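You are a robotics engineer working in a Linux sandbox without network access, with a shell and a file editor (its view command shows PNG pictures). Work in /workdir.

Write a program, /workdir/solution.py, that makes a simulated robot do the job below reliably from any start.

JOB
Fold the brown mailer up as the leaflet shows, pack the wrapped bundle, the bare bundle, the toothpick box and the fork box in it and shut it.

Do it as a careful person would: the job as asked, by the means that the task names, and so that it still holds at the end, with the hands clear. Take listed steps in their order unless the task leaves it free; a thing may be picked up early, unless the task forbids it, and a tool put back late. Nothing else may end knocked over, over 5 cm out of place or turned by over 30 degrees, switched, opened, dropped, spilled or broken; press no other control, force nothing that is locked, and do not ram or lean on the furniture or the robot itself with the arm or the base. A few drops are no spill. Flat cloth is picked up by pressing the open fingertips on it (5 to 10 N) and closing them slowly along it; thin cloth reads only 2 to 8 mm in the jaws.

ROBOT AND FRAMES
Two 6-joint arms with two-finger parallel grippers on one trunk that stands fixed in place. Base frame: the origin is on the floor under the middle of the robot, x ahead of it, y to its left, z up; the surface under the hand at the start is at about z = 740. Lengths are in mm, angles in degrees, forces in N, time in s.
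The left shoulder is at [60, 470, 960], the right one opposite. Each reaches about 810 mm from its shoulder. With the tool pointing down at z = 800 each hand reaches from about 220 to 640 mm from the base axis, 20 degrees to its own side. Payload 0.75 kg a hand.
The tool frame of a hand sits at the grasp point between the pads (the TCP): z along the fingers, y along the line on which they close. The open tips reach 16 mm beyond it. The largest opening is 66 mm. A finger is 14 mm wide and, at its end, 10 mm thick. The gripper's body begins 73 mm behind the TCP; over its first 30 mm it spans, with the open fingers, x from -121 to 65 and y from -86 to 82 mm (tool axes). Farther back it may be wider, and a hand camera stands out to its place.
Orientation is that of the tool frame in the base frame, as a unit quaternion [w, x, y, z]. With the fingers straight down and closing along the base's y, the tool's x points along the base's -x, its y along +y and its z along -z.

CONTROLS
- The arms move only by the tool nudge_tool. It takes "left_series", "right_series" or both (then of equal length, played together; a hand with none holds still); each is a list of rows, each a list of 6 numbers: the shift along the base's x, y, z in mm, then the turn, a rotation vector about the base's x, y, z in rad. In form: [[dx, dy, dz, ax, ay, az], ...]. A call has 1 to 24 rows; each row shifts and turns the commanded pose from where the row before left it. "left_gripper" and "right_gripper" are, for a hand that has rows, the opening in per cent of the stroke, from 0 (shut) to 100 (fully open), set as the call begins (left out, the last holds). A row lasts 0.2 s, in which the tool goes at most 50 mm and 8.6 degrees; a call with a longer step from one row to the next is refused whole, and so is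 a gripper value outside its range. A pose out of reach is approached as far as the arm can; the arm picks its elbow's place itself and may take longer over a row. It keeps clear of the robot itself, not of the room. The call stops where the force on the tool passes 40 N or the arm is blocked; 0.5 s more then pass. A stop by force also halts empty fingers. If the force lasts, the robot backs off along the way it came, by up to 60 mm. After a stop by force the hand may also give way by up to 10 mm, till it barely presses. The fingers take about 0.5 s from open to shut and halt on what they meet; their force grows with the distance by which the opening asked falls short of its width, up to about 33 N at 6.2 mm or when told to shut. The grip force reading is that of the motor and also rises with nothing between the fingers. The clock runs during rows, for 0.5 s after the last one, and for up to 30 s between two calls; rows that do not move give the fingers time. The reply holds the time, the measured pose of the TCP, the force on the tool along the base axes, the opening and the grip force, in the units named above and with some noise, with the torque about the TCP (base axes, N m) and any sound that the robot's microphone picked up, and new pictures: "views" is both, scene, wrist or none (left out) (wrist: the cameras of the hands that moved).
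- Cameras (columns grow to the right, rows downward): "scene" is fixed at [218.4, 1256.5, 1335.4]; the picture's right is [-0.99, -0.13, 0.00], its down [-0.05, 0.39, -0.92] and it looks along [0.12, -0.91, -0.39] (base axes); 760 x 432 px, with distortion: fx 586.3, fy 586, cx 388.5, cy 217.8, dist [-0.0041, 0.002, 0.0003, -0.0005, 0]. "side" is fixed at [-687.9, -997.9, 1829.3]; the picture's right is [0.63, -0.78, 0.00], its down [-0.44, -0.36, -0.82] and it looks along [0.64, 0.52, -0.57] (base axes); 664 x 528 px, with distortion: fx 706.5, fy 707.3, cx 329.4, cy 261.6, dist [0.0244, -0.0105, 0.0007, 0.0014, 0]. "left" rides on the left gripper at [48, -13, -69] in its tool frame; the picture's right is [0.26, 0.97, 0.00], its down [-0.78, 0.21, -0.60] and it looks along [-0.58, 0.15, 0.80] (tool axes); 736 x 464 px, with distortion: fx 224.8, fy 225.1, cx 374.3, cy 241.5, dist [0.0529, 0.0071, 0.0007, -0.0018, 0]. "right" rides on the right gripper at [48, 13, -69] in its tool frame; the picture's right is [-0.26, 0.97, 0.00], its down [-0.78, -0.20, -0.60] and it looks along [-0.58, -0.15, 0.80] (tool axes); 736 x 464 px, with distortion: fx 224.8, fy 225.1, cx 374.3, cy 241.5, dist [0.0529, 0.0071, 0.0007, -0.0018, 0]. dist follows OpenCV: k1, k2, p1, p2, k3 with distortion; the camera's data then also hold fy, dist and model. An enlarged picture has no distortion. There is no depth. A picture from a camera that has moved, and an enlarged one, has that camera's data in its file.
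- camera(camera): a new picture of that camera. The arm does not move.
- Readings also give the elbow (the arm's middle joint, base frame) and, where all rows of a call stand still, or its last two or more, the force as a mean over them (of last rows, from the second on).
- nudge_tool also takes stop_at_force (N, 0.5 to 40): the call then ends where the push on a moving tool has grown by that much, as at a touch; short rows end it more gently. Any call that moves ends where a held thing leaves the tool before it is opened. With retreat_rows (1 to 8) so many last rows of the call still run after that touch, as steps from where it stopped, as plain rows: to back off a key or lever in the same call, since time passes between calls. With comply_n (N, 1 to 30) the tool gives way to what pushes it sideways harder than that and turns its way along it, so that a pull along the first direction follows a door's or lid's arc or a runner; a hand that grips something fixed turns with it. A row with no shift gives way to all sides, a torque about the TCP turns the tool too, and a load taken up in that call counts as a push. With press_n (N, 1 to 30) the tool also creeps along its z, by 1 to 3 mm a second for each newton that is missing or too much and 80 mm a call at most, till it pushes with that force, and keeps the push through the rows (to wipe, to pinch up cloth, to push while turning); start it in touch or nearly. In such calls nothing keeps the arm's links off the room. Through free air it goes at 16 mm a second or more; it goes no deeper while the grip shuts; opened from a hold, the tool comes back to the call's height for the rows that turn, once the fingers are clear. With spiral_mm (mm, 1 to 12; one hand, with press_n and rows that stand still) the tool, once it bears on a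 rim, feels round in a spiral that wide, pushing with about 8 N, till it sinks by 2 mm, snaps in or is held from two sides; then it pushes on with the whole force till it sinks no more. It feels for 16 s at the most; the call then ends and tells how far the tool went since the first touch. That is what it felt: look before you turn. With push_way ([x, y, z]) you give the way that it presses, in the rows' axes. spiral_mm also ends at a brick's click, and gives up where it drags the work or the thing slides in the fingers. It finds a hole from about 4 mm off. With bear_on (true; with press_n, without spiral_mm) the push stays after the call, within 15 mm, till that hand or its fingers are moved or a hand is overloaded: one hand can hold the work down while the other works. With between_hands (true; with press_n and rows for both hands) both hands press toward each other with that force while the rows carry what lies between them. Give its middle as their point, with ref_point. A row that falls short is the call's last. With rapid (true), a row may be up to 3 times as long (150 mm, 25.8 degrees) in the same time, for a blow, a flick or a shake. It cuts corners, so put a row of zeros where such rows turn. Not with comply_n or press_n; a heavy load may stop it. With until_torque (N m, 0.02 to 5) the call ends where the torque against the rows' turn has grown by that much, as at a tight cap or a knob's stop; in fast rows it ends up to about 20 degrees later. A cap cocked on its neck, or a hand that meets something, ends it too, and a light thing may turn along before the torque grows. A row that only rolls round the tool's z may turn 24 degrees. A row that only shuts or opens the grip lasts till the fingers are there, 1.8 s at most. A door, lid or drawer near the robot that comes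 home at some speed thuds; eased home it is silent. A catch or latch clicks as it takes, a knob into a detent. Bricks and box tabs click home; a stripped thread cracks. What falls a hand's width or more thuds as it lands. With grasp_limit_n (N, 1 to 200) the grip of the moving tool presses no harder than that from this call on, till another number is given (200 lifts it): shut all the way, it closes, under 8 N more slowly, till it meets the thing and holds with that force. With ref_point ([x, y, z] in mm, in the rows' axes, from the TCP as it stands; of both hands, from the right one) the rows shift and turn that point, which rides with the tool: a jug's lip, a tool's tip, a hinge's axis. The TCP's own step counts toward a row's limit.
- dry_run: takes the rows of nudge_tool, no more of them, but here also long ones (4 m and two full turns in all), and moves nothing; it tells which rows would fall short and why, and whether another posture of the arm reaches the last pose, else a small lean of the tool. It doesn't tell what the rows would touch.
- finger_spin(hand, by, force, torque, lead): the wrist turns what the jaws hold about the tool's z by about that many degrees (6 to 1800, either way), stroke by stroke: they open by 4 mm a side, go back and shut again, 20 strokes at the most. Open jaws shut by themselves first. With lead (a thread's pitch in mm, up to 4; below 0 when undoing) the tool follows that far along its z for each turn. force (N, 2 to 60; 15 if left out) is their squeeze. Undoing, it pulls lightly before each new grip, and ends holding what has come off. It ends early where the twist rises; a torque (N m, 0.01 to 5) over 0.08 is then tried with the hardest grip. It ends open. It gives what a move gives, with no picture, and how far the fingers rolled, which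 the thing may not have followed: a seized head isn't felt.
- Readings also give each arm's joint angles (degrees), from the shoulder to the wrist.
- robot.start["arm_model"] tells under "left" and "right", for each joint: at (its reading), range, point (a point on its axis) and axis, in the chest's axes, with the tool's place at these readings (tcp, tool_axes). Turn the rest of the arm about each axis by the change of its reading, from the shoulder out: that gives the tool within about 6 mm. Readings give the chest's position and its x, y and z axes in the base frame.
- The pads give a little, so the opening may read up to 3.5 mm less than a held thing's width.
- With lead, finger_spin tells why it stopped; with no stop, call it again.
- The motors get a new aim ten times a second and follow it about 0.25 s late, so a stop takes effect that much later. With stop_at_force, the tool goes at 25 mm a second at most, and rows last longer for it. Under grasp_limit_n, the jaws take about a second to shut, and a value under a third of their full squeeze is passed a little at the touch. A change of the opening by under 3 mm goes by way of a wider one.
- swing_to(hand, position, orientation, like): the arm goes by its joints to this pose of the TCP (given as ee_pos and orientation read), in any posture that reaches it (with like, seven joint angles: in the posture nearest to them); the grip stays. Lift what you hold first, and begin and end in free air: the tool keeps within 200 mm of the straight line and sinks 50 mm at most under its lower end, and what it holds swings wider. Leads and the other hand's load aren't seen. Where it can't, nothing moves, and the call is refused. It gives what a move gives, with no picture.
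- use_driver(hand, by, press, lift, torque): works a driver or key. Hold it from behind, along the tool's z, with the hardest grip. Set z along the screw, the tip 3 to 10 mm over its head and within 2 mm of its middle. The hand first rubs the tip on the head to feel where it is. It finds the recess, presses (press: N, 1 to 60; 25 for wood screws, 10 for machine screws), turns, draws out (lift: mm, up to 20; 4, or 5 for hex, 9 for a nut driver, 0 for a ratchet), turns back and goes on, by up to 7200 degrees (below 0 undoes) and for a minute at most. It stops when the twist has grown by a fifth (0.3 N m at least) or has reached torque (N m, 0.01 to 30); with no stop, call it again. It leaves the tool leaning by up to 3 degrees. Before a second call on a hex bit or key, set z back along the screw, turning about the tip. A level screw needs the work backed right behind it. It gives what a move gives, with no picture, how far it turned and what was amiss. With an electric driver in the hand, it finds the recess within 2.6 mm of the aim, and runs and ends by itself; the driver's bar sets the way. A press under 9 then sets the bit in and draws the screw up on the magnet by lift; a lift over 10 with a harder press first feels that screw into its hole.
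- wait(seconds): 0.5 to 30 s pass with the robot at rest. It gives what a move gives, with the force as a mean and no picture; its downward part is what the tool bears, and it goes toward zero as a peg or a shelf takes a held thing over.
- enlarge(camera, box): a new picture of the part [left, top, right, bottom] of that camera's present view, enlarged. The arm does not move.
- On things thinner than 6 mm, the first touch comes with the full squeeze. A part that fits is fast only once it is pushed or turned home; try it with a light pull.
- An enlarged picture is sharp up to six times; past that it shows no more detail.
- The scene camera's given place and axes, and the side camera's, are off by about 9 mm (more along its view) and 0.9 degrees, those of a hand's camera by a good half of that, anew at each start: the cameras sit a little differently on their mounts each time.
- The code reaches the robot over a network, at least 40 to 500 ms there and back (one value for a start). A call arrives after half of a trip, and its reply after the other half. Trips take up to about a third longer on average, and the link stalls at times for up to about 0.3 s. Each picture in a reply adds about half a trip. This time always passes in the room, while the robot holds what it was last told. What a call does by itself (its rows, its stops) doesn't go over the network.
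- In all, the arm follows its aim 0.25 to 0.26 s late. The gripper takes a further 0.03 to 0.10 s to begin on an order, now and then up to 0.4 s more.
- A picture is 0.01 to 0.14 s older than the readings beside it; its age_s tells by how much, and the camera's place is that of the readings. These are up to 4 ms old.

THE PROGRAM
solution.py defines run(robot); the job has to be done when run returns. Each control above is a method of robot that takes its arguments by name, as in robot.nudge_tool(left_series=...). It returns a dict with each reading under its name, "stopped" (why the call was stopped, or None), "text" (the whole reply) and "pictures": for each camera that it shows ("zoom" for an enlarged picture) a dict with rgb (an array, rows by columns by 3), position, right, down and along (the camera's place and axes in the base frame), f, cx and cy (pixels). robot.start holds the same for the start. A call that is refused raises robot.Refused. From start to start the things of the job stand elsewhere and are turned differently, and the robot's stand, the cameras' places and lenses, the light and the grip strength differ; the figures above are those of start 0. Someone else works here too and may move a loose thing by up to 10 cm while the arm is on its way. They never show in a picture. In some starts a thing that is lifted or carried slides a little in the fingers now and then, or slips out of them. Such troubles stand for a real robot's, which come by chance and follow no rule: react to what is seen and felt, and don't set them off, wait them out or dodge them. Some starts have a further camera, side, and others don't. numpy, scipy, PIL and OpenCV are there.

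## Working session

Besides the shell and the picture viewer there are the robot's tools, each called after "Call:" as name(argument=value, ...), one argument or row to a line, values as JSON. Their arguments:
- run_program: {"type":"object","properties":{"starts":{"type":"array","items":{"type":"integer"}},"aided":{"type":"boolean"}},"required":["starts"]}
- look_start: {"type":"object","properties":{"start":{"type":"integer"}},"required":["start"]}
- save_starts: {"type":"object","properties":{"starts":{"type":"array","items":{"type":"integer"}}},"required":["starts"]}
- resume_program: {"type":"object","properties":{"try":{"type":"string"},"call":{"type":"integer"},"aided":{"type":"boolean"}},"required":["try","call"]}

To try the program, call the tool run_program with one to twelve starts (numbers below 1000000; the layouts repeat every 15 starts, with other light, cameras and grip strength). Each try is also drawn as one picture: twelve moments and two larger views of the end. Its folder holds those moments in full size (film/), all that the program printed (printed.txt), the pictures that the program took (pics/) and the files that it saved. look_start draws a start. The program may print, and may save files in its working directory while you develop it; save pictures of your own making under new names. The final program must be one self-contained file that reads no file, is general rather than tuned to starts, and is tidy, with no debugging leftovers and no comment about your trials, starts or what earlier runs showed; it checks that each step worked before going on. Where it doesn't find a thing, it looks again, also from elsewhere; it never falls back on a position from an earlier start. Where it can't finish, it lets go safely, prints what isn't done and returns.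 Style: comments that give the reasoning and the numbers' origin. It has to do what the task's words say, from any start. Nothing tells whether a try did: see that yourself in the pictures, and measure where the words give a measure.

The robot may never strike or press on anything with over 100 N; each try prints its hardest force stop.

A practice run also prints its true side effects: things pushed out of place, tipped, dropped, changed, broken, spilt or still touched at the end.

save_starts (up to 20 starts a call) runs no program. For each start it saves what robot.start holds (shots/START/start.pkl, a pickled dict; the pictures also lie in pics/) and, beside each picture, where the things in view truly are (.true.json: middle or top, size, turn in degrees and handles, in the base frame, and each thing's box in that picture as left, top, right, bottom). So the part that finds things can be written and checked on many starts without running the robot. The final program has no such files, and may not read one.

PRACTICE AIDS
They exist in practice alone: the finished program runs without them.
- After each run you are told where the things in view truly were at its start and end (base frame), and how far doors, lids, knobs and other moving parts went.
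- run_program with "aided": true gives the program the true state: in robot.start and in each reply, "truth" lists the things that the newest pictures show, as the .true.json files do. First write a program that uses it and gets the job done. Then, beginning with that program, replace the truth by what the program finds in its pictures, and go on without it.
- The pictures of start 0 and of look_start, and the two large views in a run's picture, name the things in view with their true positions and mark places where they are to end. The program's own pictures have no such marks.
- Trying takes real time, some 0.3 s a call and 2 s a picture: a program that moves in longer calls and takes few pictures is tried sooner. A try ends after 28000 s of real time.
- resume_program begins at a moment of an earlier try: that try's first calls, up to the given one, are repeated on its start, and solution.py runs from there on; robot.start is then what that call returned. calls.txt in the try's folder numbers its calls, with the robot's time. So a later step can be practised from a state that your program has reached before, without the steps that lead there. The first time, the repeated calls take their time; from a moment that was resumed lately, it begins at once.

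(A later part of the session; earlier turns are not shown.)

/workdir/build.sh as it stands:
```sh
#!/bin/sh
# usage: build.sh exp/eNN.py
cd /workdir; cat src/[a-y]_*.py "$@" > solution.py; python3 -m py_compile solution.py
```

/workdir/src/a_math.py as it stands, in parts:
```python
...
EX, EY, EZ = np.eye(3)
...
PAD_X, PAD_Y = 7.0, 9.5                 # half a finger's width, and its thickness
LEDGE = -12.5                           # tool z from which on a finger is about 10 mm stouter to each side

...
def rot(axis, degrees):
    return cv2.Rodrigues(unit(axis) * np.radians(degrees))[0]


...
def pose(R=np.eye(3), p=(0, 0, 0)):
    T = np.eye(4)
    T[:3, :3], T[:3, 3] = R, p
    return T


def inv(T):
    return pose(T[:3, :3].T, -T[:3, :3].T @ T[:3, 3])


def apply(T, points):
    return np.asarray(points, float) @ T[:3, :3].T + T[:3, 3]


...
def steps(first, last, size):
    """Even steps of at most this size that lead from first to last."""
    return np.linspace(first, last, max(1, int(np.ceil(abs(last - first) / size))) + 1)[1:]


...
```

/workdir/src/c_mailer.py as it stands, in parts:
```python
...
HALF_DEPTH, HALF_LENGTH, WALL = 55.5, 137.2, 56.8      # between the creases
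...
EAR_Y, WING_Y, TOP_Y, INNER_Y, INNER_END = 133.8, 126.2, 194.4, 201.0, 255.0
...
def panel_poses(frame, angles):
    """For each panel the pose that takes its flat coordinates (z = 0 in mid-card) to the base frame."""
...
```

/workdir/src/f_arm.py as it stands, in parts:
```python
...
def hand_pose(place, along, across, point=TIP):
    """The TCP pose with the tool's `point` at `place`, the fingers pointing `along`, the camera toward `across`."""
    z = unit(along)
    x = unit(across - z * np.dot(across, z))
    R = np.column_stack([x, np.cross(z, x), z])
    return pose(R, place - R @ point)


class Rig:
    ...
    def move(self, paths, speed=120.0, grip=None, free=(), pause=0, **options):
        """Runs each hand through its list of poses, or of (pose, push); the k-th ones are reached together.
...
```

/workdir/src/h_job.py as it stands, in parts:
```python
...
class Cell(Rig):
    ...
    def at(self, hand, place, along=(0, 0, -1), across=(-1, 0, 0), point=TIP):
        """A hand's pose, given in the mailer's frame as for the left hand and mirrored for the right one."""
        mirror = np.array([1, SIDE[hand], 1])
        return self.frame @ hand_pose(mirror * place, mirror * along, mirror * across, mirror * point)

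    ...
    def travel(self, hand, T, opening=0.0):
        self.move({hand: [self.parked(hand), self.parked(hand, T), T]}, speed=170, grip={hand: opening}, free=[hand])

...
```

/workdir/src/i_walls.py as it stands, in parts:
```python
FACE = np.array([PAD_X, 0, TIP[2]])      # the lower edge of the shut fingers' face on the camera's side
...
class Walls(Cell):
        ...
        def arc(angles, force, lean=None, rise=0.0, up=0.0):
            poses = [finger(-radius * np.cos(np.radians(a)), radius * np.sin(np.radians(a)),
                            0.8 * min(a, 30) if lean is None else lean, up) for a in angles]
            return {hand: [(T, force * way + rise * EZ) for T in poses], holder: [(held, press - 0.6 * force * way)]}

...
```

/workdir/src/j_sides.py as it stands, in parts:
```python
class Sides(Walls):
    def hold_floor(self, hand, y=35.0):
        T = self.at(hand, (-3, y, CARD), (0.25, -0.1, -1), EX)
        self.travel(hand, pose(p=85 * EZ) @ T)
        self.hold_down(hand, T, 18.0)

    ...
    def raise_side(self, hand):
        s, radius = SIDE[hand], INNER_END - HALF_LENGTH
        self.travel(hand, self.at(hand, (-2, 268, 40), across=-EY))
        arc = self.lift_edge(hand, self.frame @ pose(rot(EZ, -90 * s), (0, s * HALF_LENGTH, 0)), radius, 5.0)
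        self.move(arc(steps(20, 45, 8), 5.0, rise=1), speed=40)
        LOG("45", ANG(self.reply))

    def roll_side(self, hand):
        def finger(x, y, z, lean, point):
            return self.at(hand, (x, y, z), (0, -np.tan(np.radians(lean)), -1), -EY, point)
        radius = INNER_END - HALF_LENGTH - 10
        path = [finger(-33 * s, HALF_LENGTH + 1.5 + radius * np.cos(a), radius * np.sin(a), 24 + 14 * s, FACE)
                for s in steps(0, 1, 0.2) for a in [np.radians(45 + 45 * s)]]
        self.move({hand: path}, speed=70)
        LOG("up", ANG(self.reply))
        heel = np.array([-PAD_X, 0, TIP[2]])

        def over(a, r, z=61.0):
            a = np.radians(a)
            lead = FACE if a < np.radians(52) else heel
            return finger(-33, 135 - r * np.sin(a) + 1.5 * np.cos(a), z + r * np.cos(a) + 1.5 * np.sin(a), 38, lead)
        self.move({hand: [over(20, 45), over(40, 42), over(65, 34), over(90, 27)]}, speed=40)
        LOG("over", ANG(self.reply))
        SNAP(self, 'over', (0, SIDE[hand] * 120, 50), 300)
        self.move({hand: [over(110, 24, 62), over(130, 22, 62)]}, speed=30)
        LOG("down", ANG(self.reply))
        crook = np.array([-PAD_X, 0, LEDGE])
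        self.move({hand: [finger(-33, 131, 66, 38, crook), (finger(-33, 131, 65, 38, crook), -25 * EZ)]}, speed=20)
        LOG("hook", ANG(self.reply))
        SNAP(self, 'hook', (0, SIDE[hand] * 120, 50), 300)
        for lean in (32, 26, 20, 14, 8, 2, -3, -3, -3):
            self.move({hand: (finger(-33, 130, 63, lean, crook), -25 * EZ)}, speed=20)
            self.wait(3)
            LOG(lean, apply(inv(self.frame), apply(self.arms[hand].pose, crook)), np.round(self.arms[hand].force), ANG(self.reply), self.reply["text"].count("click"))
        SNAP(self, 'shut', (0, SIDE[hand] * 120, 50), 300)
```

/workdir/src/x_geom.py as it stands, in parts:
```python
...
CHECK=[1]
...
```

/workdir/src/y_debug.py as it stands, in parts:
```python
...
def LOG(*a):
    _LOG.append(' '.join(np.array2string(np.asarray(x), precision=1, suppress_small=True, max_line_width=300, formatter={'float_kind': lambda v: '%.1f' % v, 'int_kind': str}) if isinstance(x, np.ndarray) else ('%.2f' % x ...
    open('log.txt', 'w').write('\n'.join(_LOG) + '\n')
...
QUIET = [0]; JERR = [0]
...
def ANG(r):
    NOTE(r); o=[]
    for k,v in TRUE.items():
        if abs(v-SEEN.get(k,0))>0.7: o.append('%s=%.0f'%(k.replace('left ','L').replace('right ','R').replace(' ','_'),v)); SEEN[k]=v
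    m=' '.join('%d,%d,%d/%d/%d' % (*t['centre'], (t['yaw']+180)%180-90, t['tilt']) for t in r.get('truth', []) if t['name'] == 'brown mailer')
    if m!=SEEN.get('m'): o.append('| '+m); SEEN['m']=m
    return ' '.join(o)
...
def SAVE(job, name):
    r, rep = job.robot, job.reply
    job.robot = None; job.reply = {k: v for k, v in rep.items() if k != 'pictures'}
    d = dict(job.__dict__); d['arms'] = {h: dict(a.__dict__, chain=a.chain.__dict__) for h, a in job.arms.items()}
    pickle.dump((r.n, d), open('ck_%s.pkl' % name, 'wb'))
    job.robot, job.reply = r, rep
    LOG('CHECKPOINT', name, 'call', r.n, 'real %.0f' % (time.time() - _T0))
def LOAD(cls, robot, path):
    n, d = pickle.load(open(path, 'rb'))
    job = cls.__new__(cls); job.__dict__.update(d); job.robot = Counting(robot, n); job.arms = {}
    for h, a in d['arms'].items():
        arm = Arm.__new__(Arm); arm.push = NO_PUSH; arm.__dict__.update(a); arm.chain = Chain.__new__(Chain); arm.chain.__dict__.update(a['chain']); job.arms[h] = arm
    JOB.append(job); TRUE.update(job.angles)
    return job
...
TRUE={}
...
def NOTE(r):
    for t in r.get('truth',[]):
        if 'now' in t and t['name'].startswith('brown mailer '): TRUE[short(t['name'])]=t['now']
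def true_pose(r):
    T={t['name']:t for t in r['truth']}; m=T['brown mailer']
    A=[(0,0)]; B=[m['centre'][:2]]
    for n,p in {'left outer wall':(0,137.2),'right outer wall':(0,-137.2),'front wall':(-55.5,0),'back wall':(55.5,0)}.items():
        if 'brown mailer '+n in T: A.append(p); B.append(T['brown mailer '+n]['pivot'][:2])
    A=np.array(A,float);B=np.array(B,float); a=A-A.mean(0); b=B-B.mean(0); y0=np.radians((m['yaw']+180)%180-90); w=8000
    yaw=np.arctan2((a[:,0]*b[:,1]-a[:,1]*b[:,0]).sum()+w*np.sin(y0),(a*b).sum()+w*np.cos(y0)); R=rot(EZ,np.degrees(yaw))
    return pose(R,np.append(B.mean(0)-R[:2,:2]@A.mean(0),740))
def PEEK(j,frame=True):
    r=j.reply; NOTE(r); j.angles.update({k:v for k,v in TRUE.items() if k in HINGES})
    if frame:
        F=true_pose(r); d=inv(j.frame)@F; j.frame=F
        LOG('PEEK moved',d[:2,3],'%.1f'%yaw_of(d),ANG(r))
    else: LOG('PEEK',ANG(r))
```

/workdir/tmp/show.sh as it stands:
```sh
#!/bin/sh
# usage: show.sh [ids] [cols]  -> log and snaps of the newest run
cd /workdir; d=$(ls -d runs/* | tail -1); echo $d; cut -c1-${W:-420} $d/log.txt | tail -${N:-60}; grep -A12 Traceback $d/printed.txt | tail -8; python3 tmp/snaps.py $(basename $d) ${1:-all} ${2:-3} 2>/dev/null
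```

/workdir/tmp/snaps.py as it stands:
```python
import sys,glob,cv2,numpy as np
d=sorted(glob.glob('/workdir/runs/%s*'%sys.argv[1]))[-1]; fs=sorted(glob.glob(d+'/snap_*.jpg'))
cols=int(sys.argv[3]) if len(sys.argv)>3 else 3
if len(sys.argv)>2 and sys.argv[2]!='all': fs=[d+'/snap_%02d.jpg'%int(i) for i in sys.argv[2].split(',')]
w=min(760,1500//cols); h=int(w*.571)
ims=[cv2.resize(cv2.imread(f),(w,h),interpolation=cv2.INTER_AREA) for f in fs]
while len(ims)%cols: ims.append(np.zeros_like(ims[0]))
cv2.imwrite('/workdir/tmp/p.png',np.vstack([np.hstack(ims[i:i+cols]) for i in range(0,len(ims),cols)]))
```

Call:
resume_program(
  try="037_start4",
  call=99,
  aided=true,
)

```text
start 4: the program ran to its end; ended at 522 s after 44 calls; force stops 0; side effects: sample box is still touched; picture: runs/043_start4/film.png
truly, at the start (base frame, mm): brown mailer middle [379.0, 57.0, 741.0], turned -99.0 degrees; wrapped bundle middle [453.0, 365.0, 750.0], turned -85.0 degrees; brown mailer inside top [383.0, 56.0, 743.0], turned -99.0 degrees; bare bundle middle [526.0, -305.0, 750.0], turned -96.0 degrees; toothpick box middle [355.0, 471.0, 750.0], turned -35.0 degrees; fork box middle [414.0, -402.0, 750.0], turned -6.0 degrees; brown mailer right wall top middle [347.0, -138.0, 741.0], turned to 0.0 degrees (shut 90.0, open 0.0); brown mailer right inner wall middle [342.0, -169.0, 741.0], turned to 0.0 degrees (shut 90.0, open 0.0); brown mailer right outer wall middle [352.0, -107.0, 741.0], turned to 0.0 degrees (shut 90.0, open 0.0); brown mailer left front ear middle [323.0, 226.0, 741.0], turned to -0.0 degrees (shut 90.0, open 0.0); brown mailer left outer wall middle [406.0, 221.0, 741.0], turned to 0.0 degrees (shut 90.0, open 0.0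); brown mailer right front ear middle [272.0, -86.0, 741.0], turned to -0.0 degrees (shut 90.0, open 0.0); brown mailer left wall top middle [411.0, 252.0, 741.0], turned to 0.0 degrees (shut 90.0, open 0.0); brown mailer left inner wall middle [416.0, 283.0, 741.0], turned to 0.0 degrees (shut 90.0, open 0.0); brown mailer right back ear middle [435.0, -113.0, 741.0], turned to 0.0 degrees (shut 90.0, open 0.0); brown mailer left back ear middle [486.0, 200.0, 741.0], turned to 0.0 degrees (shut 90.0, open 0.0)
truly, at the end (base frame, mm): brown mailer middle [360.0, 53.0, 741.0], turned -85.0 degrees; wrapped bundle middle [453.0, 365.0, 750.0], turned -85.0 degrees; brown mailer inside top [364.0, 53.0, 743.0], turned -85.0 degrees; bare bundle middle [526.0, -305.0, 750.0], turned -96.0 degrees; toothpick box middle [355.0, 471.0, 750.0], turned -35.0 degrees; fork box middle [414.0, -402.0, 750.0], turned -6.0 degrees; brown mailer right inner wall middle [372.0, -96.0, 803.0], turned to 66.2 degrees (shut 90.0, open 0.0); brown mailer right front ear middle [334.0, -88.0, 773.0], turned to 80.0 degrees (shut 90.0, open 0.0); brown mailer front wall middle [299.0, 48.0, 769.0], turned to 78.1 degrees (shut 90.0, open 0.0); brown mailer left front ear middle [311.0, 187.0, 773.0], turned to 80.2 degrees (shut 90.0, open 0.0); brown mailer right wall top middle [374.0, -121.0, 788.0], turned to 40.2 degrees (shut 90.0, open 0.0); brown mailer right outer wall middle [373.0, -103.0, 763.0], turned to 49.5 degrees (shut 90.0, open 0.0); brown mailer left back ear middle [387.0, 194.0, 774.0], turned to 79.1 degrees (shut 90.0, open 0.0); brown mailer back wall middle [422.0, 58.0, 769.0], turned to 76.5 degrees (shut 90.0, open 0.0); brown mailer right back ear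 middle [409.0, -81.0, 774.0], turned to 81.5 degrees (shut 90.0, open 0.0); brown mailer left outer wall middle [346.0, 218.0, 742.0], turned to 0.7 degrees (shut 90.0, open 0.0)
truly, parts that move: brown mailer right wall top turns from 90 (shut) to 0 (open) degrees: 0 at the start, 0 to 69.8 on the way, 40.2 at the end; brown mailer right inner wall turns from 90 (shut) to 0 (open) degrees: 0 at the start, 0 to 111.4 on the way, 66.2 at the end; brown mailer right outer wall turns from 90 (shut) to 0 (open) degrees: 0 at the start, 0 to 90.6 on the way, 49.5 at the end; brown mailer left front ear turns from 90 (shut) to 0 (open) degrees: -0 at the start, -0 to 80.3 on the way, 80.2 at the end; brown mailer left outer wall turns from 90 (shut) to 0 (open) degrees: 0 at the start, 0 to 0.8 on the way, 0.7 at the end; brown mailer right front ear turns from 90 (shut) to 0 (open) degrees: -0 at the start, -0 to 100.7 on the way, 80 at the end; brown mailer left wall top turns from 90 (shut) to 0 (open) degrees: 0 at the start, 0 to 0 on the way, -0 at the end; brown mailer left inner wall turns from 90 (shut) to 0 (open) degrees: 0 at the start, 0 to 0 on the way, -0 at the end
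```

```bash
cd /workdir; tmp/show.sh
```

```text
runs/043_start4
lift -0.21 2.06 2.62 front=73 back=73 lid=1 tuck=-1 Lfront_ear=80 Lback_ear=79 Rfront_ear=80 Rback_ear=81 Router=5 Rtop=6 Rinner=6 | 361,57,741/4/0
lift -0.21 2.06 5.48 Router=14 Rtop=9 Rinner=8
45 Router=40
PEEK moved [-0.0 0.8] 0.1 
CHECKPOINT 45 call 117 real 60
up Rfront_ear=87 Rback_ear=87 Router=82 Rtop=8 Rinner=7
over Rfront_ear=101 Rback_ear=101 Router=91 Rtop=62 Rinner=15 | 360,57,741/4/0
SNAP 1 over  L [-0.4 -0.3 1.5] op0.2 R [0.2 3.0 5.7] op0.1
down Rfront_ear=88 Rback_ear=88 Router=86 Rtop=54 Rinner=60
hook Rfront_ear=89 Rback_ear=89 Router=89 Rtop=40 Rinner=100
SNAP 2 hook  L [-0.4 -0.5 1.5] op0.2 R [-6.5 4.6 -2.4] op0.1
32 [-40.7 -125.6 60.3] [-4.0 3.0 20.0] front=74 back=74 Louter=1 Rtop=37 Rinner=106 | 360,55,741/4/0 0
26 [-42.0 -125.5 59.9] [-2.0 7.0 17.0] front=76 back=76 Rtop=40 Rinner=108 0
20 [-42.8 -125.4 58.9] [-3.0 4.0 17.0] front=77 back=77 Rtop=44 Rinner=108 | 360,54,741/4/0 0
14 [-43.1 -125.7 57.2] [-4.0 5.0 16.0] front=79 back=79 Rtop=50 0
8 [-43.1 -126.4 55.7] [-4.0 3.0 15.0] front=80 back=80 Router=89 Rtop=56 Rinner=109 | 360,53,741/5/0 0
2 [-42.9 -127.1 54.4] [-4.0 2.0 15.0] front=81 back=81 Rtop=62 0
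-3 [-43.1 -127.5 53.1] [-2.0 4.0 16.0] front=82 back=82 Rfront_ear=90 Rback_ear=90 Rtop=67 0
-3 [-43.1 -127.6 52.9] [-4.0 -1.0 15.0] Rtop=70 Rinner=107 0
-3 [-42.8 -127.8 53.0] [-3.0 0.0 15.0]  0
SNAP 3 shut  L [-1.7 -3.4 1.4] op0.2 R [-10.6 2.0 -10.1] op0.1
CHECKPOINT E call 142 real 162
off front=78 back=76 Rfront_ear=80 Rback_ear=82 Router=50 Rtop=40 Rinner=66
```

View /workdir/tmp/p.png

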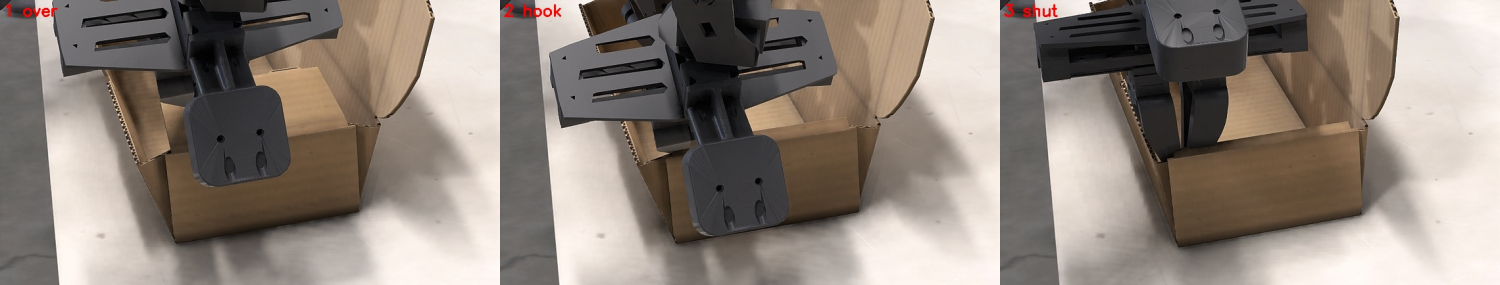

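```bash
cd /workdir; sed -i 's/^LEDGE = -12.5 /LEDGE = -21.0 /' src/a_math.py
python3 - <<'E'
s=open('src/j_sides.py').read()
s=s.replace("over(90, 27)]","over(90, 33)]").replace("[over(110, 24, 62), over(130, 22, 62)]","[over(110, 31, 62), over(128, 30, 62)]")
s=s.replace("(32, 26, 20, 14, 8, 2, -3, -3, -3)","(32, 26, 20, 14, 8, 2, -3, -6, -9, -9, -9)").replace("finger(-33, 130, 63, lean, crook)","finger(-33, 130, 61 + max(lean, 0) / 10, lean, crook)").replace("-33","-28")
open('src/j_sides.py','w').write(s)
E
cat > exp/e21.py <<'E'


def go(robot):
    j=LOAD(Sides,robot,'/workdir/runs/043_start4/ck_45.pkl'); QUIET[0]=1
    j.roll_side('right'); SAVE(j,'E')
    j.move({'right':[j.arms['right'].goal,pose(p=(0,12,40))@j.arms['right'].goal]},speed=40); LOG('off',ANG(j.reply))
E
./build.sh exp/e21.py
```

```text
(no output)
```

Call:
resume_program(
  try="043_start4",
  call=117,
  aided=true,
)

```text
start 4: the program ran to its end; ended at 533 s after 30 calls; force stops 0; side effects: sample box is still touched; picture: runs/044_start4/film.png
truly, at the start (base frame, mm): brown mailer middle [379.0, 57.0, 741.0], turned -99.0 degrees; wrapped bundle middle [453.0, 365.0, 750.0], turned -85.0 degrees; brown mailer inside top [383.0, 56.0, 743.0], turned -99.0 degrees; bare bundle middle [526.0, -305.0, 750.0], turned -96.0 degrees; toothpick box middle [355.0, 471.0, 750.0], turned -35.0 degrees; fork box middle [414.0, -402.0, 750.0], turned -6.0 degrees; brown mailer right wall top middle [347.0, -138.0, 741.0], turned to 0.0 degrees (shut 90.0, open 0.0); brown mailer right inner wall middle [342.0, -169.0, 741.0], turned to 0.0 degrees (shut 90.0, open 0.0); brown mailer right outer wall middle [352.0, -107.0, 741.0], turned to 0.0 degrees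 (shut 90.0, open 0.0); brown mailer left front ear middle [323.0, 226.0, 741.0], turned to -0.0 degrees (shut 90.0, open 0.0); brown mailer left outer wall middle [406.0, 221.0, 741.0], turned to 0.0 degrees (shut 90.0, open 0.0); brown mailer right front ear middle [272.0, -86.0, 741.0], turned to -0.0 degrees (shut 90.0, open 0.0); brown mailer left wall top middle [411.0, 252.0, 741.0], turned to 0.0 degrees (shut 90.0, open 0.0); brown mailer left inner wall middle [416.0, 283.0, 741.0], turned to 0.0 degrees (shut 90.0, open 0.0); brown mailer right back ear middle [435.0, -113.0, 741.0], turned to 0.0 degrees (shut 90.0, open 0.0); brown mailer left back ear middle [486.0, 200.0, 741.0], turned to 0.0 degrees (shut 90.0, open 0.0)
truly, at the end (base frame, mm): brown mailer middle [359.0, 57.0, 741.0], turned -86.0 degrees; wrapped bundle middle [453.0, 365.0, 750.0], turned -85.0 degrees; brown mailer inside top [363.0, 57.0, 743.0], turned -86.0 degrees; bare bundle middle [526.0, -305.0, 750.0], turned -96.0 degrees; toothpick box middle [355.0, 471.0, 750.0], turned -35.0 degrees; fork box middle [414.0, -402.0, 750.0], turned -6.0 degrees; brown mailer right front ear middle [330.0, -89.0, 773.0], turned to 68.3 degrees (shut 90.0, open 0.0); brown mailer front wall middle [298.0, 53.0, 769.0], turned to 78.1 degrees (shut 90.0, open 0.0); brown mailer left front ear middle [313.0, 192.0, 773.0], turned to 80.2 degrees (shut 90.0, open 0.0); brown mailer right back ear middle [409.0, -78.0, 775.0], turned to 81.3 degrees (shut 90.0, open 0.0); brown mailer left back ear middle [391.0, 197.0, 775.0], turned to 79.2 degrees (shut 90.0, open 0.0); brown mailer right outer wall middle [370.0, -109.0, 742.0], turned to 0.6 degrees (shut 90.0, open 0.0); brown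 mailer back wall middle [423.0, 61.0, 769.0], turned to 72.8 degrees (shut 90.0, open 0.0); brown mailer left outer wall middle [349.0, 222.0, 742.0], turned to 0.3 degrees (shut 90.0, open 0.0); brown mailer right wall top middle [372.0, -141.0, 742.0], turned to 0.9 degrees (shut 90.0, open 0.0); brown mailer right lid wing middle [456.0, -84.0, 848.0], turned to 0.3 degrees (shut 90.0, open 0.0)
truly, parts that move: brown mailer right wall top turns from 90 (shut) to 0 (open) degrees: 0 at the start, 0 to 5.2 on the way, 0.9 at the end; brown mailer right inner wall turns from 90 (shut) to 0 (open) degrees: 0 at the start, 0 to 4.8 on the way, 0.8 at the end; brown mailer right outer wall turns from 90 (shut) to 0 (open) degrees: 0 at the start, 0 to 2 on the way, 0.6 at the end; brown mailer left front ear turns from 90 (shut) to 0 (open) degrees: -0 at the start, -0 to 80.3 on the way, 80.2 at the end; brown mailer left outer wall turns from 90 (shut) to 0 (open) degrees: 0 at the start, 0 to 0.4 on the way, 0.3 at the end; brown mailer right front ear turns from 90 (shut) to 0 (open) degrees: -0 at the start, -0 to 81.2 on the way, 68.3 at the end; brown mailer left wall top turns from 90 (shut) to 0 (open) degrees: 0 at the start, 0 to 0 on the way, -0 at the end; brown mailer left inner wall turns from 90 (shut) to 0 (open) degrees: 0 at the start, 0 to 0 on the way, -0 at the end
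```

```bash
cd /workdir; tmp/show.sh
```

```text
runs/044_start4
up front=73 back=73 lid=1 tuck=-1 Lfront_ear=80 Lback_ear=79 Rfront_ear=80 Rback_ear=81 Rtop=1 Rinner=8 | 360,57,741/4/0
over 
SNAP 1 over  L [-0.7 -0.3 1.4] op0.2 R [-0.9 0.4 0.0] op0.1
down Rinner=1
hook front=74 Rfront_ear=81
SNAP 2 hook Rfront_ear=80 L [-0.7 -0.4 1.4] op0.2 R [-0.6 -2.9 -5.2] op0.1
32 [-26.6 -137.1 57.6] [3.0 -3.0 22.0] front=77 Rfront_ear=75 0
26 [-28.4 -137.5 57.5] [-0.0 -8.0 21.0] front=75 Rfront_ear=74 0
20 [-28.7 -137.8 56.8] [2.0 -4.0 21.0]  0
14 [-29.1 -138.2 56.9] [-1.0 -8.0 22.0] Rfront_ear=72 0
8 [-28.2 -137.9 57.2] [-2.0 -9.0 22.0]  0
2 [-27.6 -137.5 57.5] [-1.0 -10.0 22.0] front=77 0
-3 [-26.8 -136.2 56.0] [0.0 -8.0 21.0] front=78 Rfront_ear=71 0
-6 [-26.9 -135.5 55.9] [-1.0 -10.0 20.0] front=79 Rfront_ear=69 0
-9 [-27.6 -135.0 55.9] [-2.0 -10.0 19.0] Rfront_ear=66 0
-9 [-27.6 -134.9 55.8] [-0.0 -8.0 20.0] | 359,57,741/4/0 0
-9 [-27.5 -134.8 55.8] [1.0 -7.0 20.0]  0
SNAP 3 shut  L [-1.0 -0.7 1.4] op0.2 R [-0.1 -5.2 -5.2] op0.1
CHECKPOINT E call 146 real 146
off front=78 Rfront_ear=68
```

```bash
cd /workdir; python3 - <<'E'
s=open('src/j_sides.py').read()
s=s.replace("        self.move(arc(steps(20, 45, 8), 5.0, rise=1), speed=40)\n","        self.move(arc([25], 4.0, rise=1, up=4), speed=25)\n        self.move(arc(steps(25, 45, 7), 1.0, up=10), speed=40)\n")
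open('src/j_sides.py','w').write(s)
E
cat > exp/e21.py <<'E'


def go(robot):
    j=LOAD(Sides,robot,'/workdir/runs/037_start4/ck_D.pkl'); QUIET[0]=1
    j.hold_floor('left',60)
    j.raise_side('right'); PEEK(j); SAVE(j,'45')
    if TRUE['right outer']<20: return
    j.roll_side('right'); SAVE(j,'E')
    j.move({'right':[j.arms['right'].goal,pose(p=(0,12,40))@j.arms['right'].goal]},speed=40); LOG('off',ANG(j.reply))
E
./build.sh exp/e21.py
```

```text
(no output)
```

Call:
resume_program(
  try="037_start4",
  call=99,
  aided=true,
)

```text
start 4: the program ran to its end; ended at 451 s after 19 calls; force stops 0; side effects: sample box is still touched; picture: runs/045_start4/film.png
truly, at the start (base frame, mm): brown mailer middle [379.0, 57.0, 741.0], turned -99.0 degrees; wrapped bundle middle [453.0, 365.0, 750.0], turned -85.0 degrees; brown mailer inside top [383.0, 56.0, 743.0], turned -99.0 degrees; bare bundle middle [526.0, -305.0, 750.0], turned -96.0 degrees; toothpick box middle [355.0, 471.0, 750.0], turned -35.0 degrees; fork box middle [414.0, -402.0, 750.0], turned -6.0 degrees; brown mailer right wall top middle [347.0, -138.0, 741.0], turned to 0.0 degrees (shut 90.0, open 0.0); brown mailer right inner wall middle [342.0, -169.0, 741.0], turned to 0.0 degrees (shut 90.0, open 0.0); brown mailer right outer wall middle [352.0, -107.0, 741.0], turned to 0.0 degrees (shut 90.0, open 0.0); brown mailer left front ear middle [323.0, 226.0, 741.0], turned to -0.0 degrees (shut 90.0, open 0.0); brown mailer left outer wall middle [406.0, 221.0, 741.0], turned to 0.0 degrees (shut 90.0, open 0.0); brown mailer right front ear middle [272.0, -86.0, 741.0], turned to -0.0 degrees (shut 90.0, open 0.0); brown mailer left wall top middle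 [411.0, 252.0, 741.0], turned to 0.0 degrees (shut 90.0, open 0.0); brown mailer left inner wall middle [416.0, 283.0, 741.0], turned to 0.0 degrees (shut 90.0, open 0.0); brown mailer right back ear middle [435.0, -113.0, 741.0], turned to 0.0 degrees (shut 90.0, open 0.0); brown mailer left back ear middle [486.0, 200.0, 741.0], turned to 0.0 degrees (shut 90.0, open 0.0)
truly, at the end (base frame, mm): brown mailer middle [360.0, 58.0, 741.0], turned -86.0 degrees; wrapped bundle middle [453.0, 365.0, 750.0], turned -85.0 degrees; brown mailer inside top [364.0, 58.0, 743.0], turned -86.0 degrees; bare bundle middle [526.0, -305.0, 750.0], turned -96.0 degrees; toothpick box middle [355.0, 471.0, 750.0], turned -35.0 degrees; fork box middle [414.0, -402.0, 750.0], turned -6.0 degrees; brown mailer front wall middle [296.0, 53.0, 769.0], turned to 72.7 degrees (shut 90.0, open 0.0); brown mailer right inner wall middle [376.0, -171.0, 744.0], turned to 0.8 degrees (shut 90.0, open 0.0); brown mailer left front ear middle [310.0, 193.0, 775.0], turned to 80.2 degrees (shut 90.0, open 0.0); brown mailer right wall top middle [373.0, -140.0, 742.0], turned to 0.9 degrees (shut 90.0, open 0.0); brown mailer left back ear middle [391.0, 199.0, 775.0], turned to 79.2 degrees (shut 90.0, open 0.0); brown mailer back wall middle [424.0, 62.0, 769.0], turned to 72.8 degrees (shut 90.0, open 0.0); brown mailer right outer wall middle [371.0, -108.0, 742.0], turned to 0.7 degrees (shut 90.0, open 0.0); brown mailer left outer wall middle [348.0, 223.0, 742.0], turned to 0.4 degrees (shut 90.0, open 0.0); brown mailer right front ear middle [329.0, -83.0, 775.0], turned to 79.9 degrees (shut 90.0, open 0.0); brown mailer right back ear middle [410.0, -77.0, 775.0], turned to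 81.4 degrees (shut 90.0, open 0.0)
truly, parts that move: brown mailer right wall top turns from 90 (shut) to 0 (open) degrees: 0 at the start, 0 to 5 on the way, 0.9 at the end; brown mailer right inner wall turns from 90 (shut) to 0 (open) degrees: 0 at the start, 0 to 4.8 on the way, 0.8 at the end; brown mailer right outer wall turns from 90 (shut) to 0 (open) degrees: 0 at the start, 0 to 1.6 on the way, 0.7 at the end; brown mailer left front ear turns from 90 (shut) to 0 (open) degrees: -0 at the start, -0 to 80.3 on the way, 80.2 at the end; brown mailer left outer wall turns from 90 (shut) to 0 (open) degrees: 0 at the start, 0 to 0.4 on the way, 0.4 at the end; brown mailer right front ear turns from 90 (shut) to 0 (open) degrees: -0 at the start, -0 to 80 on the way, 79.9 at the end; brown mailer left wall top turns from 90 (shut) to 0 (open) degrees: 0 at the start, 0 to 0 on the way, -0 at the end; brown mailer left inner wall turns from 90 (shut) to 0 (open) degrees: 0 at the start, 0 to 0 on the way, -0 at the end
```

```bash
cd /workdir; tmp/show.sh
```

```text
runs/045_start4
lift -0.30 2.42 8.34 front=73 back=73 lid=1 tuck=-1 Lfront_ear=80 Lback_ear=79 Rfront_ear=80 Rback_ear=81 Rtop=1 Rinner=1 | 360,58,741/4/0
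lift -0.30 2.42 7.48 
45 
PEEK moved [-1.0 1.6] 0.1 
CHECKPOINT 45 call 118 real 59
```

```bash
cd /workdir; cat > exp/e22.py <<'E'


def go(robot):
    j=LOAD(Sides,robot,'/workdir/runs/045_start4/ck_45.pkl'); QUIET[0]=1; CHECK[0]=0
    hand,holder='right','left'; R=j.arms[hand]; radius=INNER_END-HALF_LENGTH
    held,press=j.arms[holder].goal,-18*EZ
    j.move({hand:j.at(hand,(-2,268,40),across=-EY),holder:(held,press)})
    def trial(tag,push,lean0,leank,rise,z0,single,speed=15,top=8,n=4):
        PEEK(j) if single else None
        crease=true_pose(j.reply)@pose(rot(EZ,90),(0,-HALF_LENGTH,0)); way=crease[:3,0]
        def finger(x,z,lean): return crease@hand_pose((x,0,z),(np.tan(np.radians(lean)),0,-1),EX,FACE)
        def st():
            NOTE(j.reply); P=panel_poses(true_pose(j.reply),TRUE)['right inner']; e=apply(inv(crease),apply(P,(0,-INNER_END,-1.5))); f=apply(inv(crease),apply(R.pose,FACE))
            return 'f %.1f,%.1f e %.1f,%.1f'%(f[0]+radius,f[2],e[0]+radius,e[2]),e[2]
        j.move({hand:finger(-radius-8,6,lean0),holder:(held,press)},speed=60,free=[hand])
        if z0<=0:
            j.move({hand:[finger(-radius-7,0,lean0),(finger(-radius-7,0,lean0),-3*EZ)]},speed=20)
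            j.move({hand:[(finger(-radius,0,lean0),-2*EZ)]},speed=15)
        else:
            j.move({hand:[finger(-radius-7,-1,lean0),finger(-radius-5,z0,lean0),finger(-radius,z0,lean0)]},speed=20)
        def arc(angles,rise): return {hand:[(finger(-radius*np.cos(np.radians(a)),z0+radius*np.sin(np.radians(a)),lean0+leank*a),push*way+rise*EZ) for a in angles],holder:[(held,press-0.6*push*way)]}
        j.move(arc([0],-1 if z0<=0 else 0),speed=10); o=[st()[0]]
        if single:
            for a in (0.5,1,2,3,4,6,8): j.move(arc([a],rise),speed=speed); o.append(st()[0])
        else:
            j.move(arc(steps(0,top,2),rise),speed=speed); o.append(st()[0])
        LOG(tag,'OK' if st()[1]>9 else 'SLIP',' | '.join(o))
        T=R.goal; j.move({hand:[T,pose(p=-12*way)@T],holder:(held,press)},speed=60)
    trial('single',5,0,0.8,1,0,1)
    for k in range(3):
        trial('V1',5,0,0.8,1,0,0)
        trial('V2 push8',8,0,0.8,1,0,0)
        trial('V3 hover',5,0,0.8,0,1.0,0)
        trial('V4 over',5,-8,0,0,0,0)
        trial('V5 norise',5,0,0,0,0,0)
E
./build.sh exp/e22.py
```

```text
(no output)
```

Call:
resume_program(
  try="045_start4",
  call=118,
  aided=true,
)

```text
start 4: the program ran to its end; ended at 604 s after 100 calls; force stops 0; side effects: sample box is still touched; picture: runs/046_start4/film.png
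truly, at the start (base frame, mm): brown mailer middle [379.0, 57.0, 741.0], turned -99.0 degrees; wrapped bundle middle [453.0, 365.0, 750.0], turned -85.0 degrees; brown mailer inside top [383.0, 56.0, 743.0], turned -99.0 degrees; bare bundle middle [526.0, -305.0, 750.0], turned -96.0 degrees; toothpick box middle [355.0, 471.0, 750.0], turned -35.0 degrees; fork box middle [414.0, -402.0, 750.0], turned -6.0 degrees; brown mailer right wall top middle [347.0, -138.0, 741.0], turned to 0.0 degrees (shut 90.0, open 0.0); brown mailer right inner wall middle [342.0, -169.0, 741.0], turned to 0.0 degrees (shut 90.0, open 0.0); brown mailer right outer wall middle [352.0, -107.0, 741.0], turned to 0.0 degrees (shut 90.0, open 0.0); brown mailer left front ear middle [323.0, 226.0, 741.0], turned to -0.0 degrees (shut 90.0, open 0.0); brown mailer left outer wall middle [406.0, 221.0, 741.0], turned to 0.0 degrees (shut 90.0, open 0.0); brown mailer right front ear middle [272.0, -86.0, 741.0], turned to -0.0 degrees (shut 90.0, open 0.0); brown mailer left wall top middle [411.0, 252.0, 741.0], turned to 0.0 degrees (shut 90.0, open 0.0); brown mailer left inner wall middle [416.0, 283.0, 741.0], turned to 0.0 degrees (shut 90.0, open 0.0); brown mailer right back ear middle [435.0, -113.0, 741.0], turned to 0.0 degrees (shut 90.0, open 0.0); brown mailer left back ear middle [486.0, 200.0, 741.0], turned to 0.0 degrees (shut 90.0, open 0.0)
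truly, at the end (base frame, mm): brown mailer middle [362.0, 60.0, 741.0], turned -84.0 degrees; wrapped bundle middle [453.0, 365.0, 750.0], turned -85.0 degrees; brown mailer inside top [366.0, 60.0, 743.0], turned -84.0 degrees; bare bundle middle [526.0, -305.0, 750.0], turned -96.0 degrees; toothpick box middle [355.0, 471.0, 750.0], turned -35.0 degrees; fork box middle [414.0, -402.0, 750.0], turned -6.0 degrees; brown mailer right inner wall middle [385.0, -165.0, 762.0], turned to 1.3 degrees (shut 90.0, open 0.0); brown mailer right wall top middle [382.0, -135.0, 755.0], turned to 1.2 degrees (shut 90.0, open 0.0); brown mailer front wall middle [299.0, 54.0, 769.0], turned to 72.7 degrees (shut 90.0, open 0.0); brown mailer left front ear middle [308.0, 193.0, 775.0], turned to 80.1 degrees (shut 90.0, open 0.0); brown mailer left back ear middle [389.0, 202.0, 775.0], turned to 79.1 degrees (shut 90.0, open 0.0); brown mailer back wall middle [426.0, 67.0, 769.0], turned to 72.7 degrees (shut 90.0, open 0.0); brown mailer left outer wall middle [345.0, 225.0, 742.0], turned to 0.3 degrees (shut 90.0, open 0.0); brown mailer right outer wall middle [379.0, -104.0, 748.0], turned to 12.4 degrees (shut 90.0, open 0.0); brown mailer left wall top middle [342.0, 257.0, 742.0], turned to -0.1 degrees (shut 90.0, open 0.0); brown mailer right front ear middle [336.0, -82.0, 775.0], turned to 79.8 degrees (shut 90.0, open 0.0)
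truly, parts that move: brown mailer right wall top turns from 90 (shut) to 0 (open) degrees: 0 at the start, 0 to 11.1 on the way, 1.2 at the end; brown mailer right inner wall turns from 90 (shut) to 0 (open) degrees: 0 at the start, 0 to 10.2 on the way, 1.3 at the end; brown mailer right outer wall turns from 90 (shut) to 0 (open) degrees: 0 at the start, 0 to 33.2 on the way, 12.4 at the end; brown mailer left front ear turns from 90 (shut) to 0 (open) degrees: -0 at the start, -0 to 80.3 on the way, 80.1 at the end; brown mailer left outer wall turns from 90 (shut) to 0 (open) degrees: 0 at the start, 0 to 0.4 on the way, 0.3 at the end; brown mailer right front ear turns from 90 (shut) to 0 (open) degrees: -0 at the start, -0 to 80 on the way, 79.8 at the end; brown mailer left wall top turns from 90 (shut) to 0 (open) degrees: 0 at the start, -0.1 to 0 on the way, -0.1 at the end; brown mailer left inner wall turns from 90 (shut) to 0 (open) degrees: 0 at the start, 0 to 0 on the way, -0 at the end
```

```bash
cd /workdir; tmp/show.sh
```

```text
runs/046_start4
PEEK moved [0.6 0.2] 0.2 front=73 back=73 lid=1 tuck=-1 Lfront_ear=80 Lback_ear=79 Rfront_ear=80 Rback_ear=81 Router=11 | 360,58,741/4/0
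single OK f 3.3,0.3 e 2.1,23.7 | f 3.6,0.1 e 2.0,23.4 | f 4.2,3.3 e 2.7,26.6 | f 4.9,5.2 e 3.1,28.6 | f 6.1,8.5 e 4.0,32.1 | f 6.9,10.7 e 4.6,34.2 | f 8.3,14.9 e 5.5,37.1 | f 8.4,18.6 e 5.7,37.7
V1 OK f 3.8,0.1 e 3.1,28.3 | f 9.2,19.6 e 6.1,39.0
V2 push8 OK f 4.6,1.0 e 3.5,29.3 | f 13.2,20.9 e 9.3,46.7
V3 hover OK f 4.4,1.3 e 3.1,28.3 | f 8.7,18.7 e 5.8,38.1
V4 over OK f -0.3,0.2 e 3.3,28.6 | f 6.8,19.4 e 10.2,47.8
V5 norise OK f 3.9,0.0 e 2.9,26.8 | f 9.6,18.7 e 8.8,45.3
V1 OK f 3.6,-0.1 e 2.9,27.6 | f 9.7,18.6 e 6.7,40.7
V2 push8 OK f 3.9,0.6 e 3.3,29.3 | f 13.4,20.1 e 9.2,46.7
V3 hover OK f 4.1,2.3 e 3.1,28.5 | f 9.2,19.0 e 6.3,39.4
V4 over OK f -0.4,0.2 e 3.1,28.5 | f 7.3,19.5 e 10.3,47.9
V5 norise OK f 3.9,0.1 e 2.7,26.8 | f 9.9,18.8 e 8.9,45.5
V1 OK f 3.6,-0.1 e 2.8,27.2 | f 7.9,18.5 e 5.5,37.0
V2 push8 OK f 4.4,1.0 e 3.2,29.1 | f 12.7,20.4 e 9.0,46.4
V3 hover OK f 4.1,1.6 e 3.2,28.8 | f 8.0,18.6 e 5.5,37.0
V4 over OK f -0.5,-0.1 e 3.1,28.6 | f 6.7,19.5 e 10.4,48.1
V5 norise OK f 3.5,0.1 e 2.7,26.7 | f 9.2,18.1 e 8.3,44.9
```

```bash
cd /workdir; python3 - <<'E'
s=open('exp/e22.py').read()
s=s.replace("'/workdir/runs/045_start4/ck_45.pkl'); QUIET[0]=1; CHECK[0]=0","'/workdir/runs/037_start4/ck_D.pkl'); QUIET[0]=1; CHECK[0]=0\n    j.hold_floor('left',60); j.travel('right',j.at('right',(-2,268,40),across=-EY))")
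s=s.replace("    trial('single',5,0,0.8,1,0,1)\n","    trial('pre',5,-8,0,0,0,1)\n    trial('single',5,0,0.8,1,0,1)\n")
open('exp/e22.py','w').write(s)
E
./build.sh exp/e22.py
```

```text
(no output)
```

Call:
resume_program(
  try="037_start4",
  call=99,
  aided=true,
)

```text
start 4: the program ran to its end; ended at 585 s after 117 calls; force stops 0; side effects: sample box is still touched; picture: runs/047_start4/film.png
truly, at the start (base frame, mm): brown mailer middle [379.0, 57.0, 741.0], turned -99.0 degrees; wrapped bundle middle [453.0, 365.0, 750.0], turned -85.0 degrees; brown mailer inside top [383.0, 56.0, 743.0], turned -99.0 degrees; bare bundle middle [526.0, -305.0, 750.0], turned -96.0 degrees; toothpick box middle [355.0, 471.0, 750.0], turned -35.0 degrees; fork box middle [414.0, -402.0, 750.0], turned -6.0 degrees; brown mailer right wall top middle [347.0, -138.0, 741.0], turned to 0.0 degrees (shut 90.0, open 0.0); brown mailer right inner wall middle [342.0, -169.0, 741.0], turned to 0.0 degrees (shut 90.0, open 0.0); brown mailer right outer wall middle [352.0, -107.0, 741.0], turned to 0.0 degrees (shut 90.0, open 0.0); brown mailer left front ear middle [323.0, 226.0, 741.0], turned to -0.0 degrees (shut 90.0, open 0.0); brown mailer left outer wall middle [406.0, 221.0, 741.0], turned to 0.0 degrees (shut 90.0, open 0.0); brown mailer right front ear middle [272.0, -86.0, 741.0], turned to -0.0 degrees (shut 90.0, open 0.0); brown mailer left wall top middle [411.0, 252.0, 741.0], turned to 0.0 degrees (shut 90.0, open 0.0); brown mailer left inner wall middle [416.0, 283.0, 741.0], turned to 0.0 degrees (shut 90.0, open 0.0); brown mailer right back ear middle [435.0, -113.0, 741.0], turned to 0.0 degrees (shut 90.0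, open 0.0); brown mailer left back ear middle [486.0, 200.0, 741.0], turned to 0.0 degrees (shut 90.0, open 0.0)
truly, at the end (base frame, mm): brown mailer middle [363.0, 59.0, 741.0], turned -84.0 degrees; wrapped bundle middle [453.0, 365.0, 750.0], turned -85.0 degrees; brown mailer inside top [367.0, 60.0, 743.0], turned -84.0 degrees; bare bundle middle [526.0, -305.0, 750.0], turned -96.0 degrees; toothpick box middle [355.0, 471.0, 750.0], turned -35.0 degrees; fork box middle [414.0, -402.0, 750.0], turned -6.0 degrees; brown mailer right inner wall middle [385.0, -169.0, 744.0], turned to 1.3 degrees (shut 90.0, open 0.0); brown mailer front wall middle [299.0, 53.0, 769.0], turned to 72.7 degrees (shut 90.0, open 0.0); brown mailer right wall top middle [382.0, -137.0, 742.0], turned to 1.3 degrees (shut 90.0, open 0.0); brown mailer left front ear middle [309.0, 193.0, 775.0], turned to 80.1 degrees (shut 90.0, open 0.0); brown mailer left back ear middle [390.0, 201.0, 775.0], turned to 79.1 degrees (shut 90.0, open 0.0); brown mailer back wall middle [426.0, 66.0, 769.0], turned to 72.6 degrees (shut 90.0, open 0.0); brown mailer left outer wall middle [347.0, 225.0, 742.0], turned to 0.3 degrees (shut 90.0, open 0.0); brown mailer right outer wall middle [379.0, -106.0, 742.0], turned to 0.7 degrees (shut 90.0, open 0.0); brown mailer left wall top middle [343.0, 256.0, 742.0], turned to -0.1 degrees (shut 90.0, open 0.0); brown mailer right front ear middle [336.0, -82.0, 775.0], turned to 79.8 degrees (shut 90.0, open 0.0)
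truly, parts that move: brown mailer right wall top turns from 90 (shut) to 0 (open) degrees: 0 at the start, 0 to 10.4 on the way, 1.3 at the end; brown mailer right inner wall turns from 90 (shut) to 0 (open) degrees: 0 at the start, 0 to 10.4 on the way, 1.3 at the end; brown mailer right outer wall turns from 90 (shut) to 0 (open) degrees: 0 at the start, 0 to 4.6 on the way, 0.7 at the end; brown mailer left front ear turns from 90 (shut) to 0 (open) degrees: -0 at the start, -0 to 80.3 on the way, 80.1 at the end; brown mailer left outer wall turns from 90 (shut) to 0 (open) degrees: 0 at the start, 0 to 0.4 on the way, 0.3 at the end; brown mailer right front ear turns from 90 (shut) to 0 (open) degrees: -0 at the start, -0 to 80 on the way, 79.8 at the end; brown mailer left wall top turns from 90 (shut) to 0 (open) degrees: 0 at the start, -0.1 to 0 on the way, -0.1 at the end; brown mailer left inner wall turns from 90 (shut) to 0 (open) degrees: 0 at the start, 0 to 0 on the way, -0 at the end
```

```bash
cd /workdir; tmp/show.sh
```

```text
runs/047_start4
PEEK moved [-0.5 0.6] -0.1 front=73 back=73 lid=1 tuck=-1 Lfront_ear=80 Lback_ear=79 Rfront_ear=80 Rback_ear=82 | 360,57,741/4/0
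pre SLIP f 1.1,0.2 e 0.2,0.0 | f 1.1,0.1 e 0.2,0.0 | f 1.0,0.7 e 0.2,0.5 | f 1.4,2.6 e 0.2,2.7 | f 1.2,4.4 e 0.2,4.4 | f 1.3,7.5 e 0.4,7.3 | f 1.9,11.4 e 0.8,11.2 | f 9.9,19.3 e 0.2,1.0
PEEK moved [0.2 0.2] 0.2 
single SLIP f 0.9,-0.2 e -0.0,1.0 | f 0.8,-0.3 e -0.0,1.0 | f 0.8,0.4 e -0.0,1.6 | f 1.0,2.0 e -0.0,3.1 | f 1.2,6.5 e 0.0,4.6 | f 2.0,8.4 e 0.0,4.5 | f 8.7,15.4 e -0.0,3.4 | f 8.4,19.1 e -0.0,3.4
V1 OK f 1.3,-0.1 e -0.0,3.2 | f 3.5,17.4 e 1.9,20.6
V2 push8 OK f 1.5,-0.2 e -0.0,1.4 | f 5.0,18.2 e 4.1,20.5
V3 hover SLIP f 0.6,0.9 e -0.0,0.8 | f 9.2,19.9 e 0.0,3.8
V4 over OK f 0.3,-0.0 e 0.0,3.7 | f 2.6,15.6 e 2.3,19.6
V5 norise OK f 0.7,-0.3 e -0.0,0.8 | f 3.3,17.2 e 2.1,19.5
V1 OK f 0.6,0.1 e -0.0,1.1 | f 2.7,15.5 e 1.6,18.3
V2 push8 OK f 1.0,-0.1 e -0.0,1.4 | f 4.1,17.5 e 2.9,19.9
V3 hover SLIP f 0.9,1.1 e -0.0,1.3 | f 8.8,19.7 e -0.0,3.5
V4 over OK f 0.6,-0.1 e -0.0,3.2 | f 2.5,16.1 e 2.1,19.5
V5 norise OK f 0.7,-0.2 e -0.0,0.8 | f 3.1,17.2 e 2.1,19.6
V1 SLIP f 0.8,-0.2 e -0.0,1.2 | f 8.8,19.4 e 0.0,3.3
V2 push8 OK f 0.9,-0.1 e -0.0,3.1 | f 4.4,17.2 e 3.0,20.2
V3 hover SLIP f 1.0,1.1 e -0.0,1.2 | f 9.2,19.5 e 0.0,4.0
V4 over OK f 0.3,-0.1 e 0.0,4.0 | f 2.6,15.7 e 2.4,19.6
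V5 norise SLIP f 0.7,-0.0 e -0.0,0.8 | f 10.4,19.5 e 0.0,4.0
```

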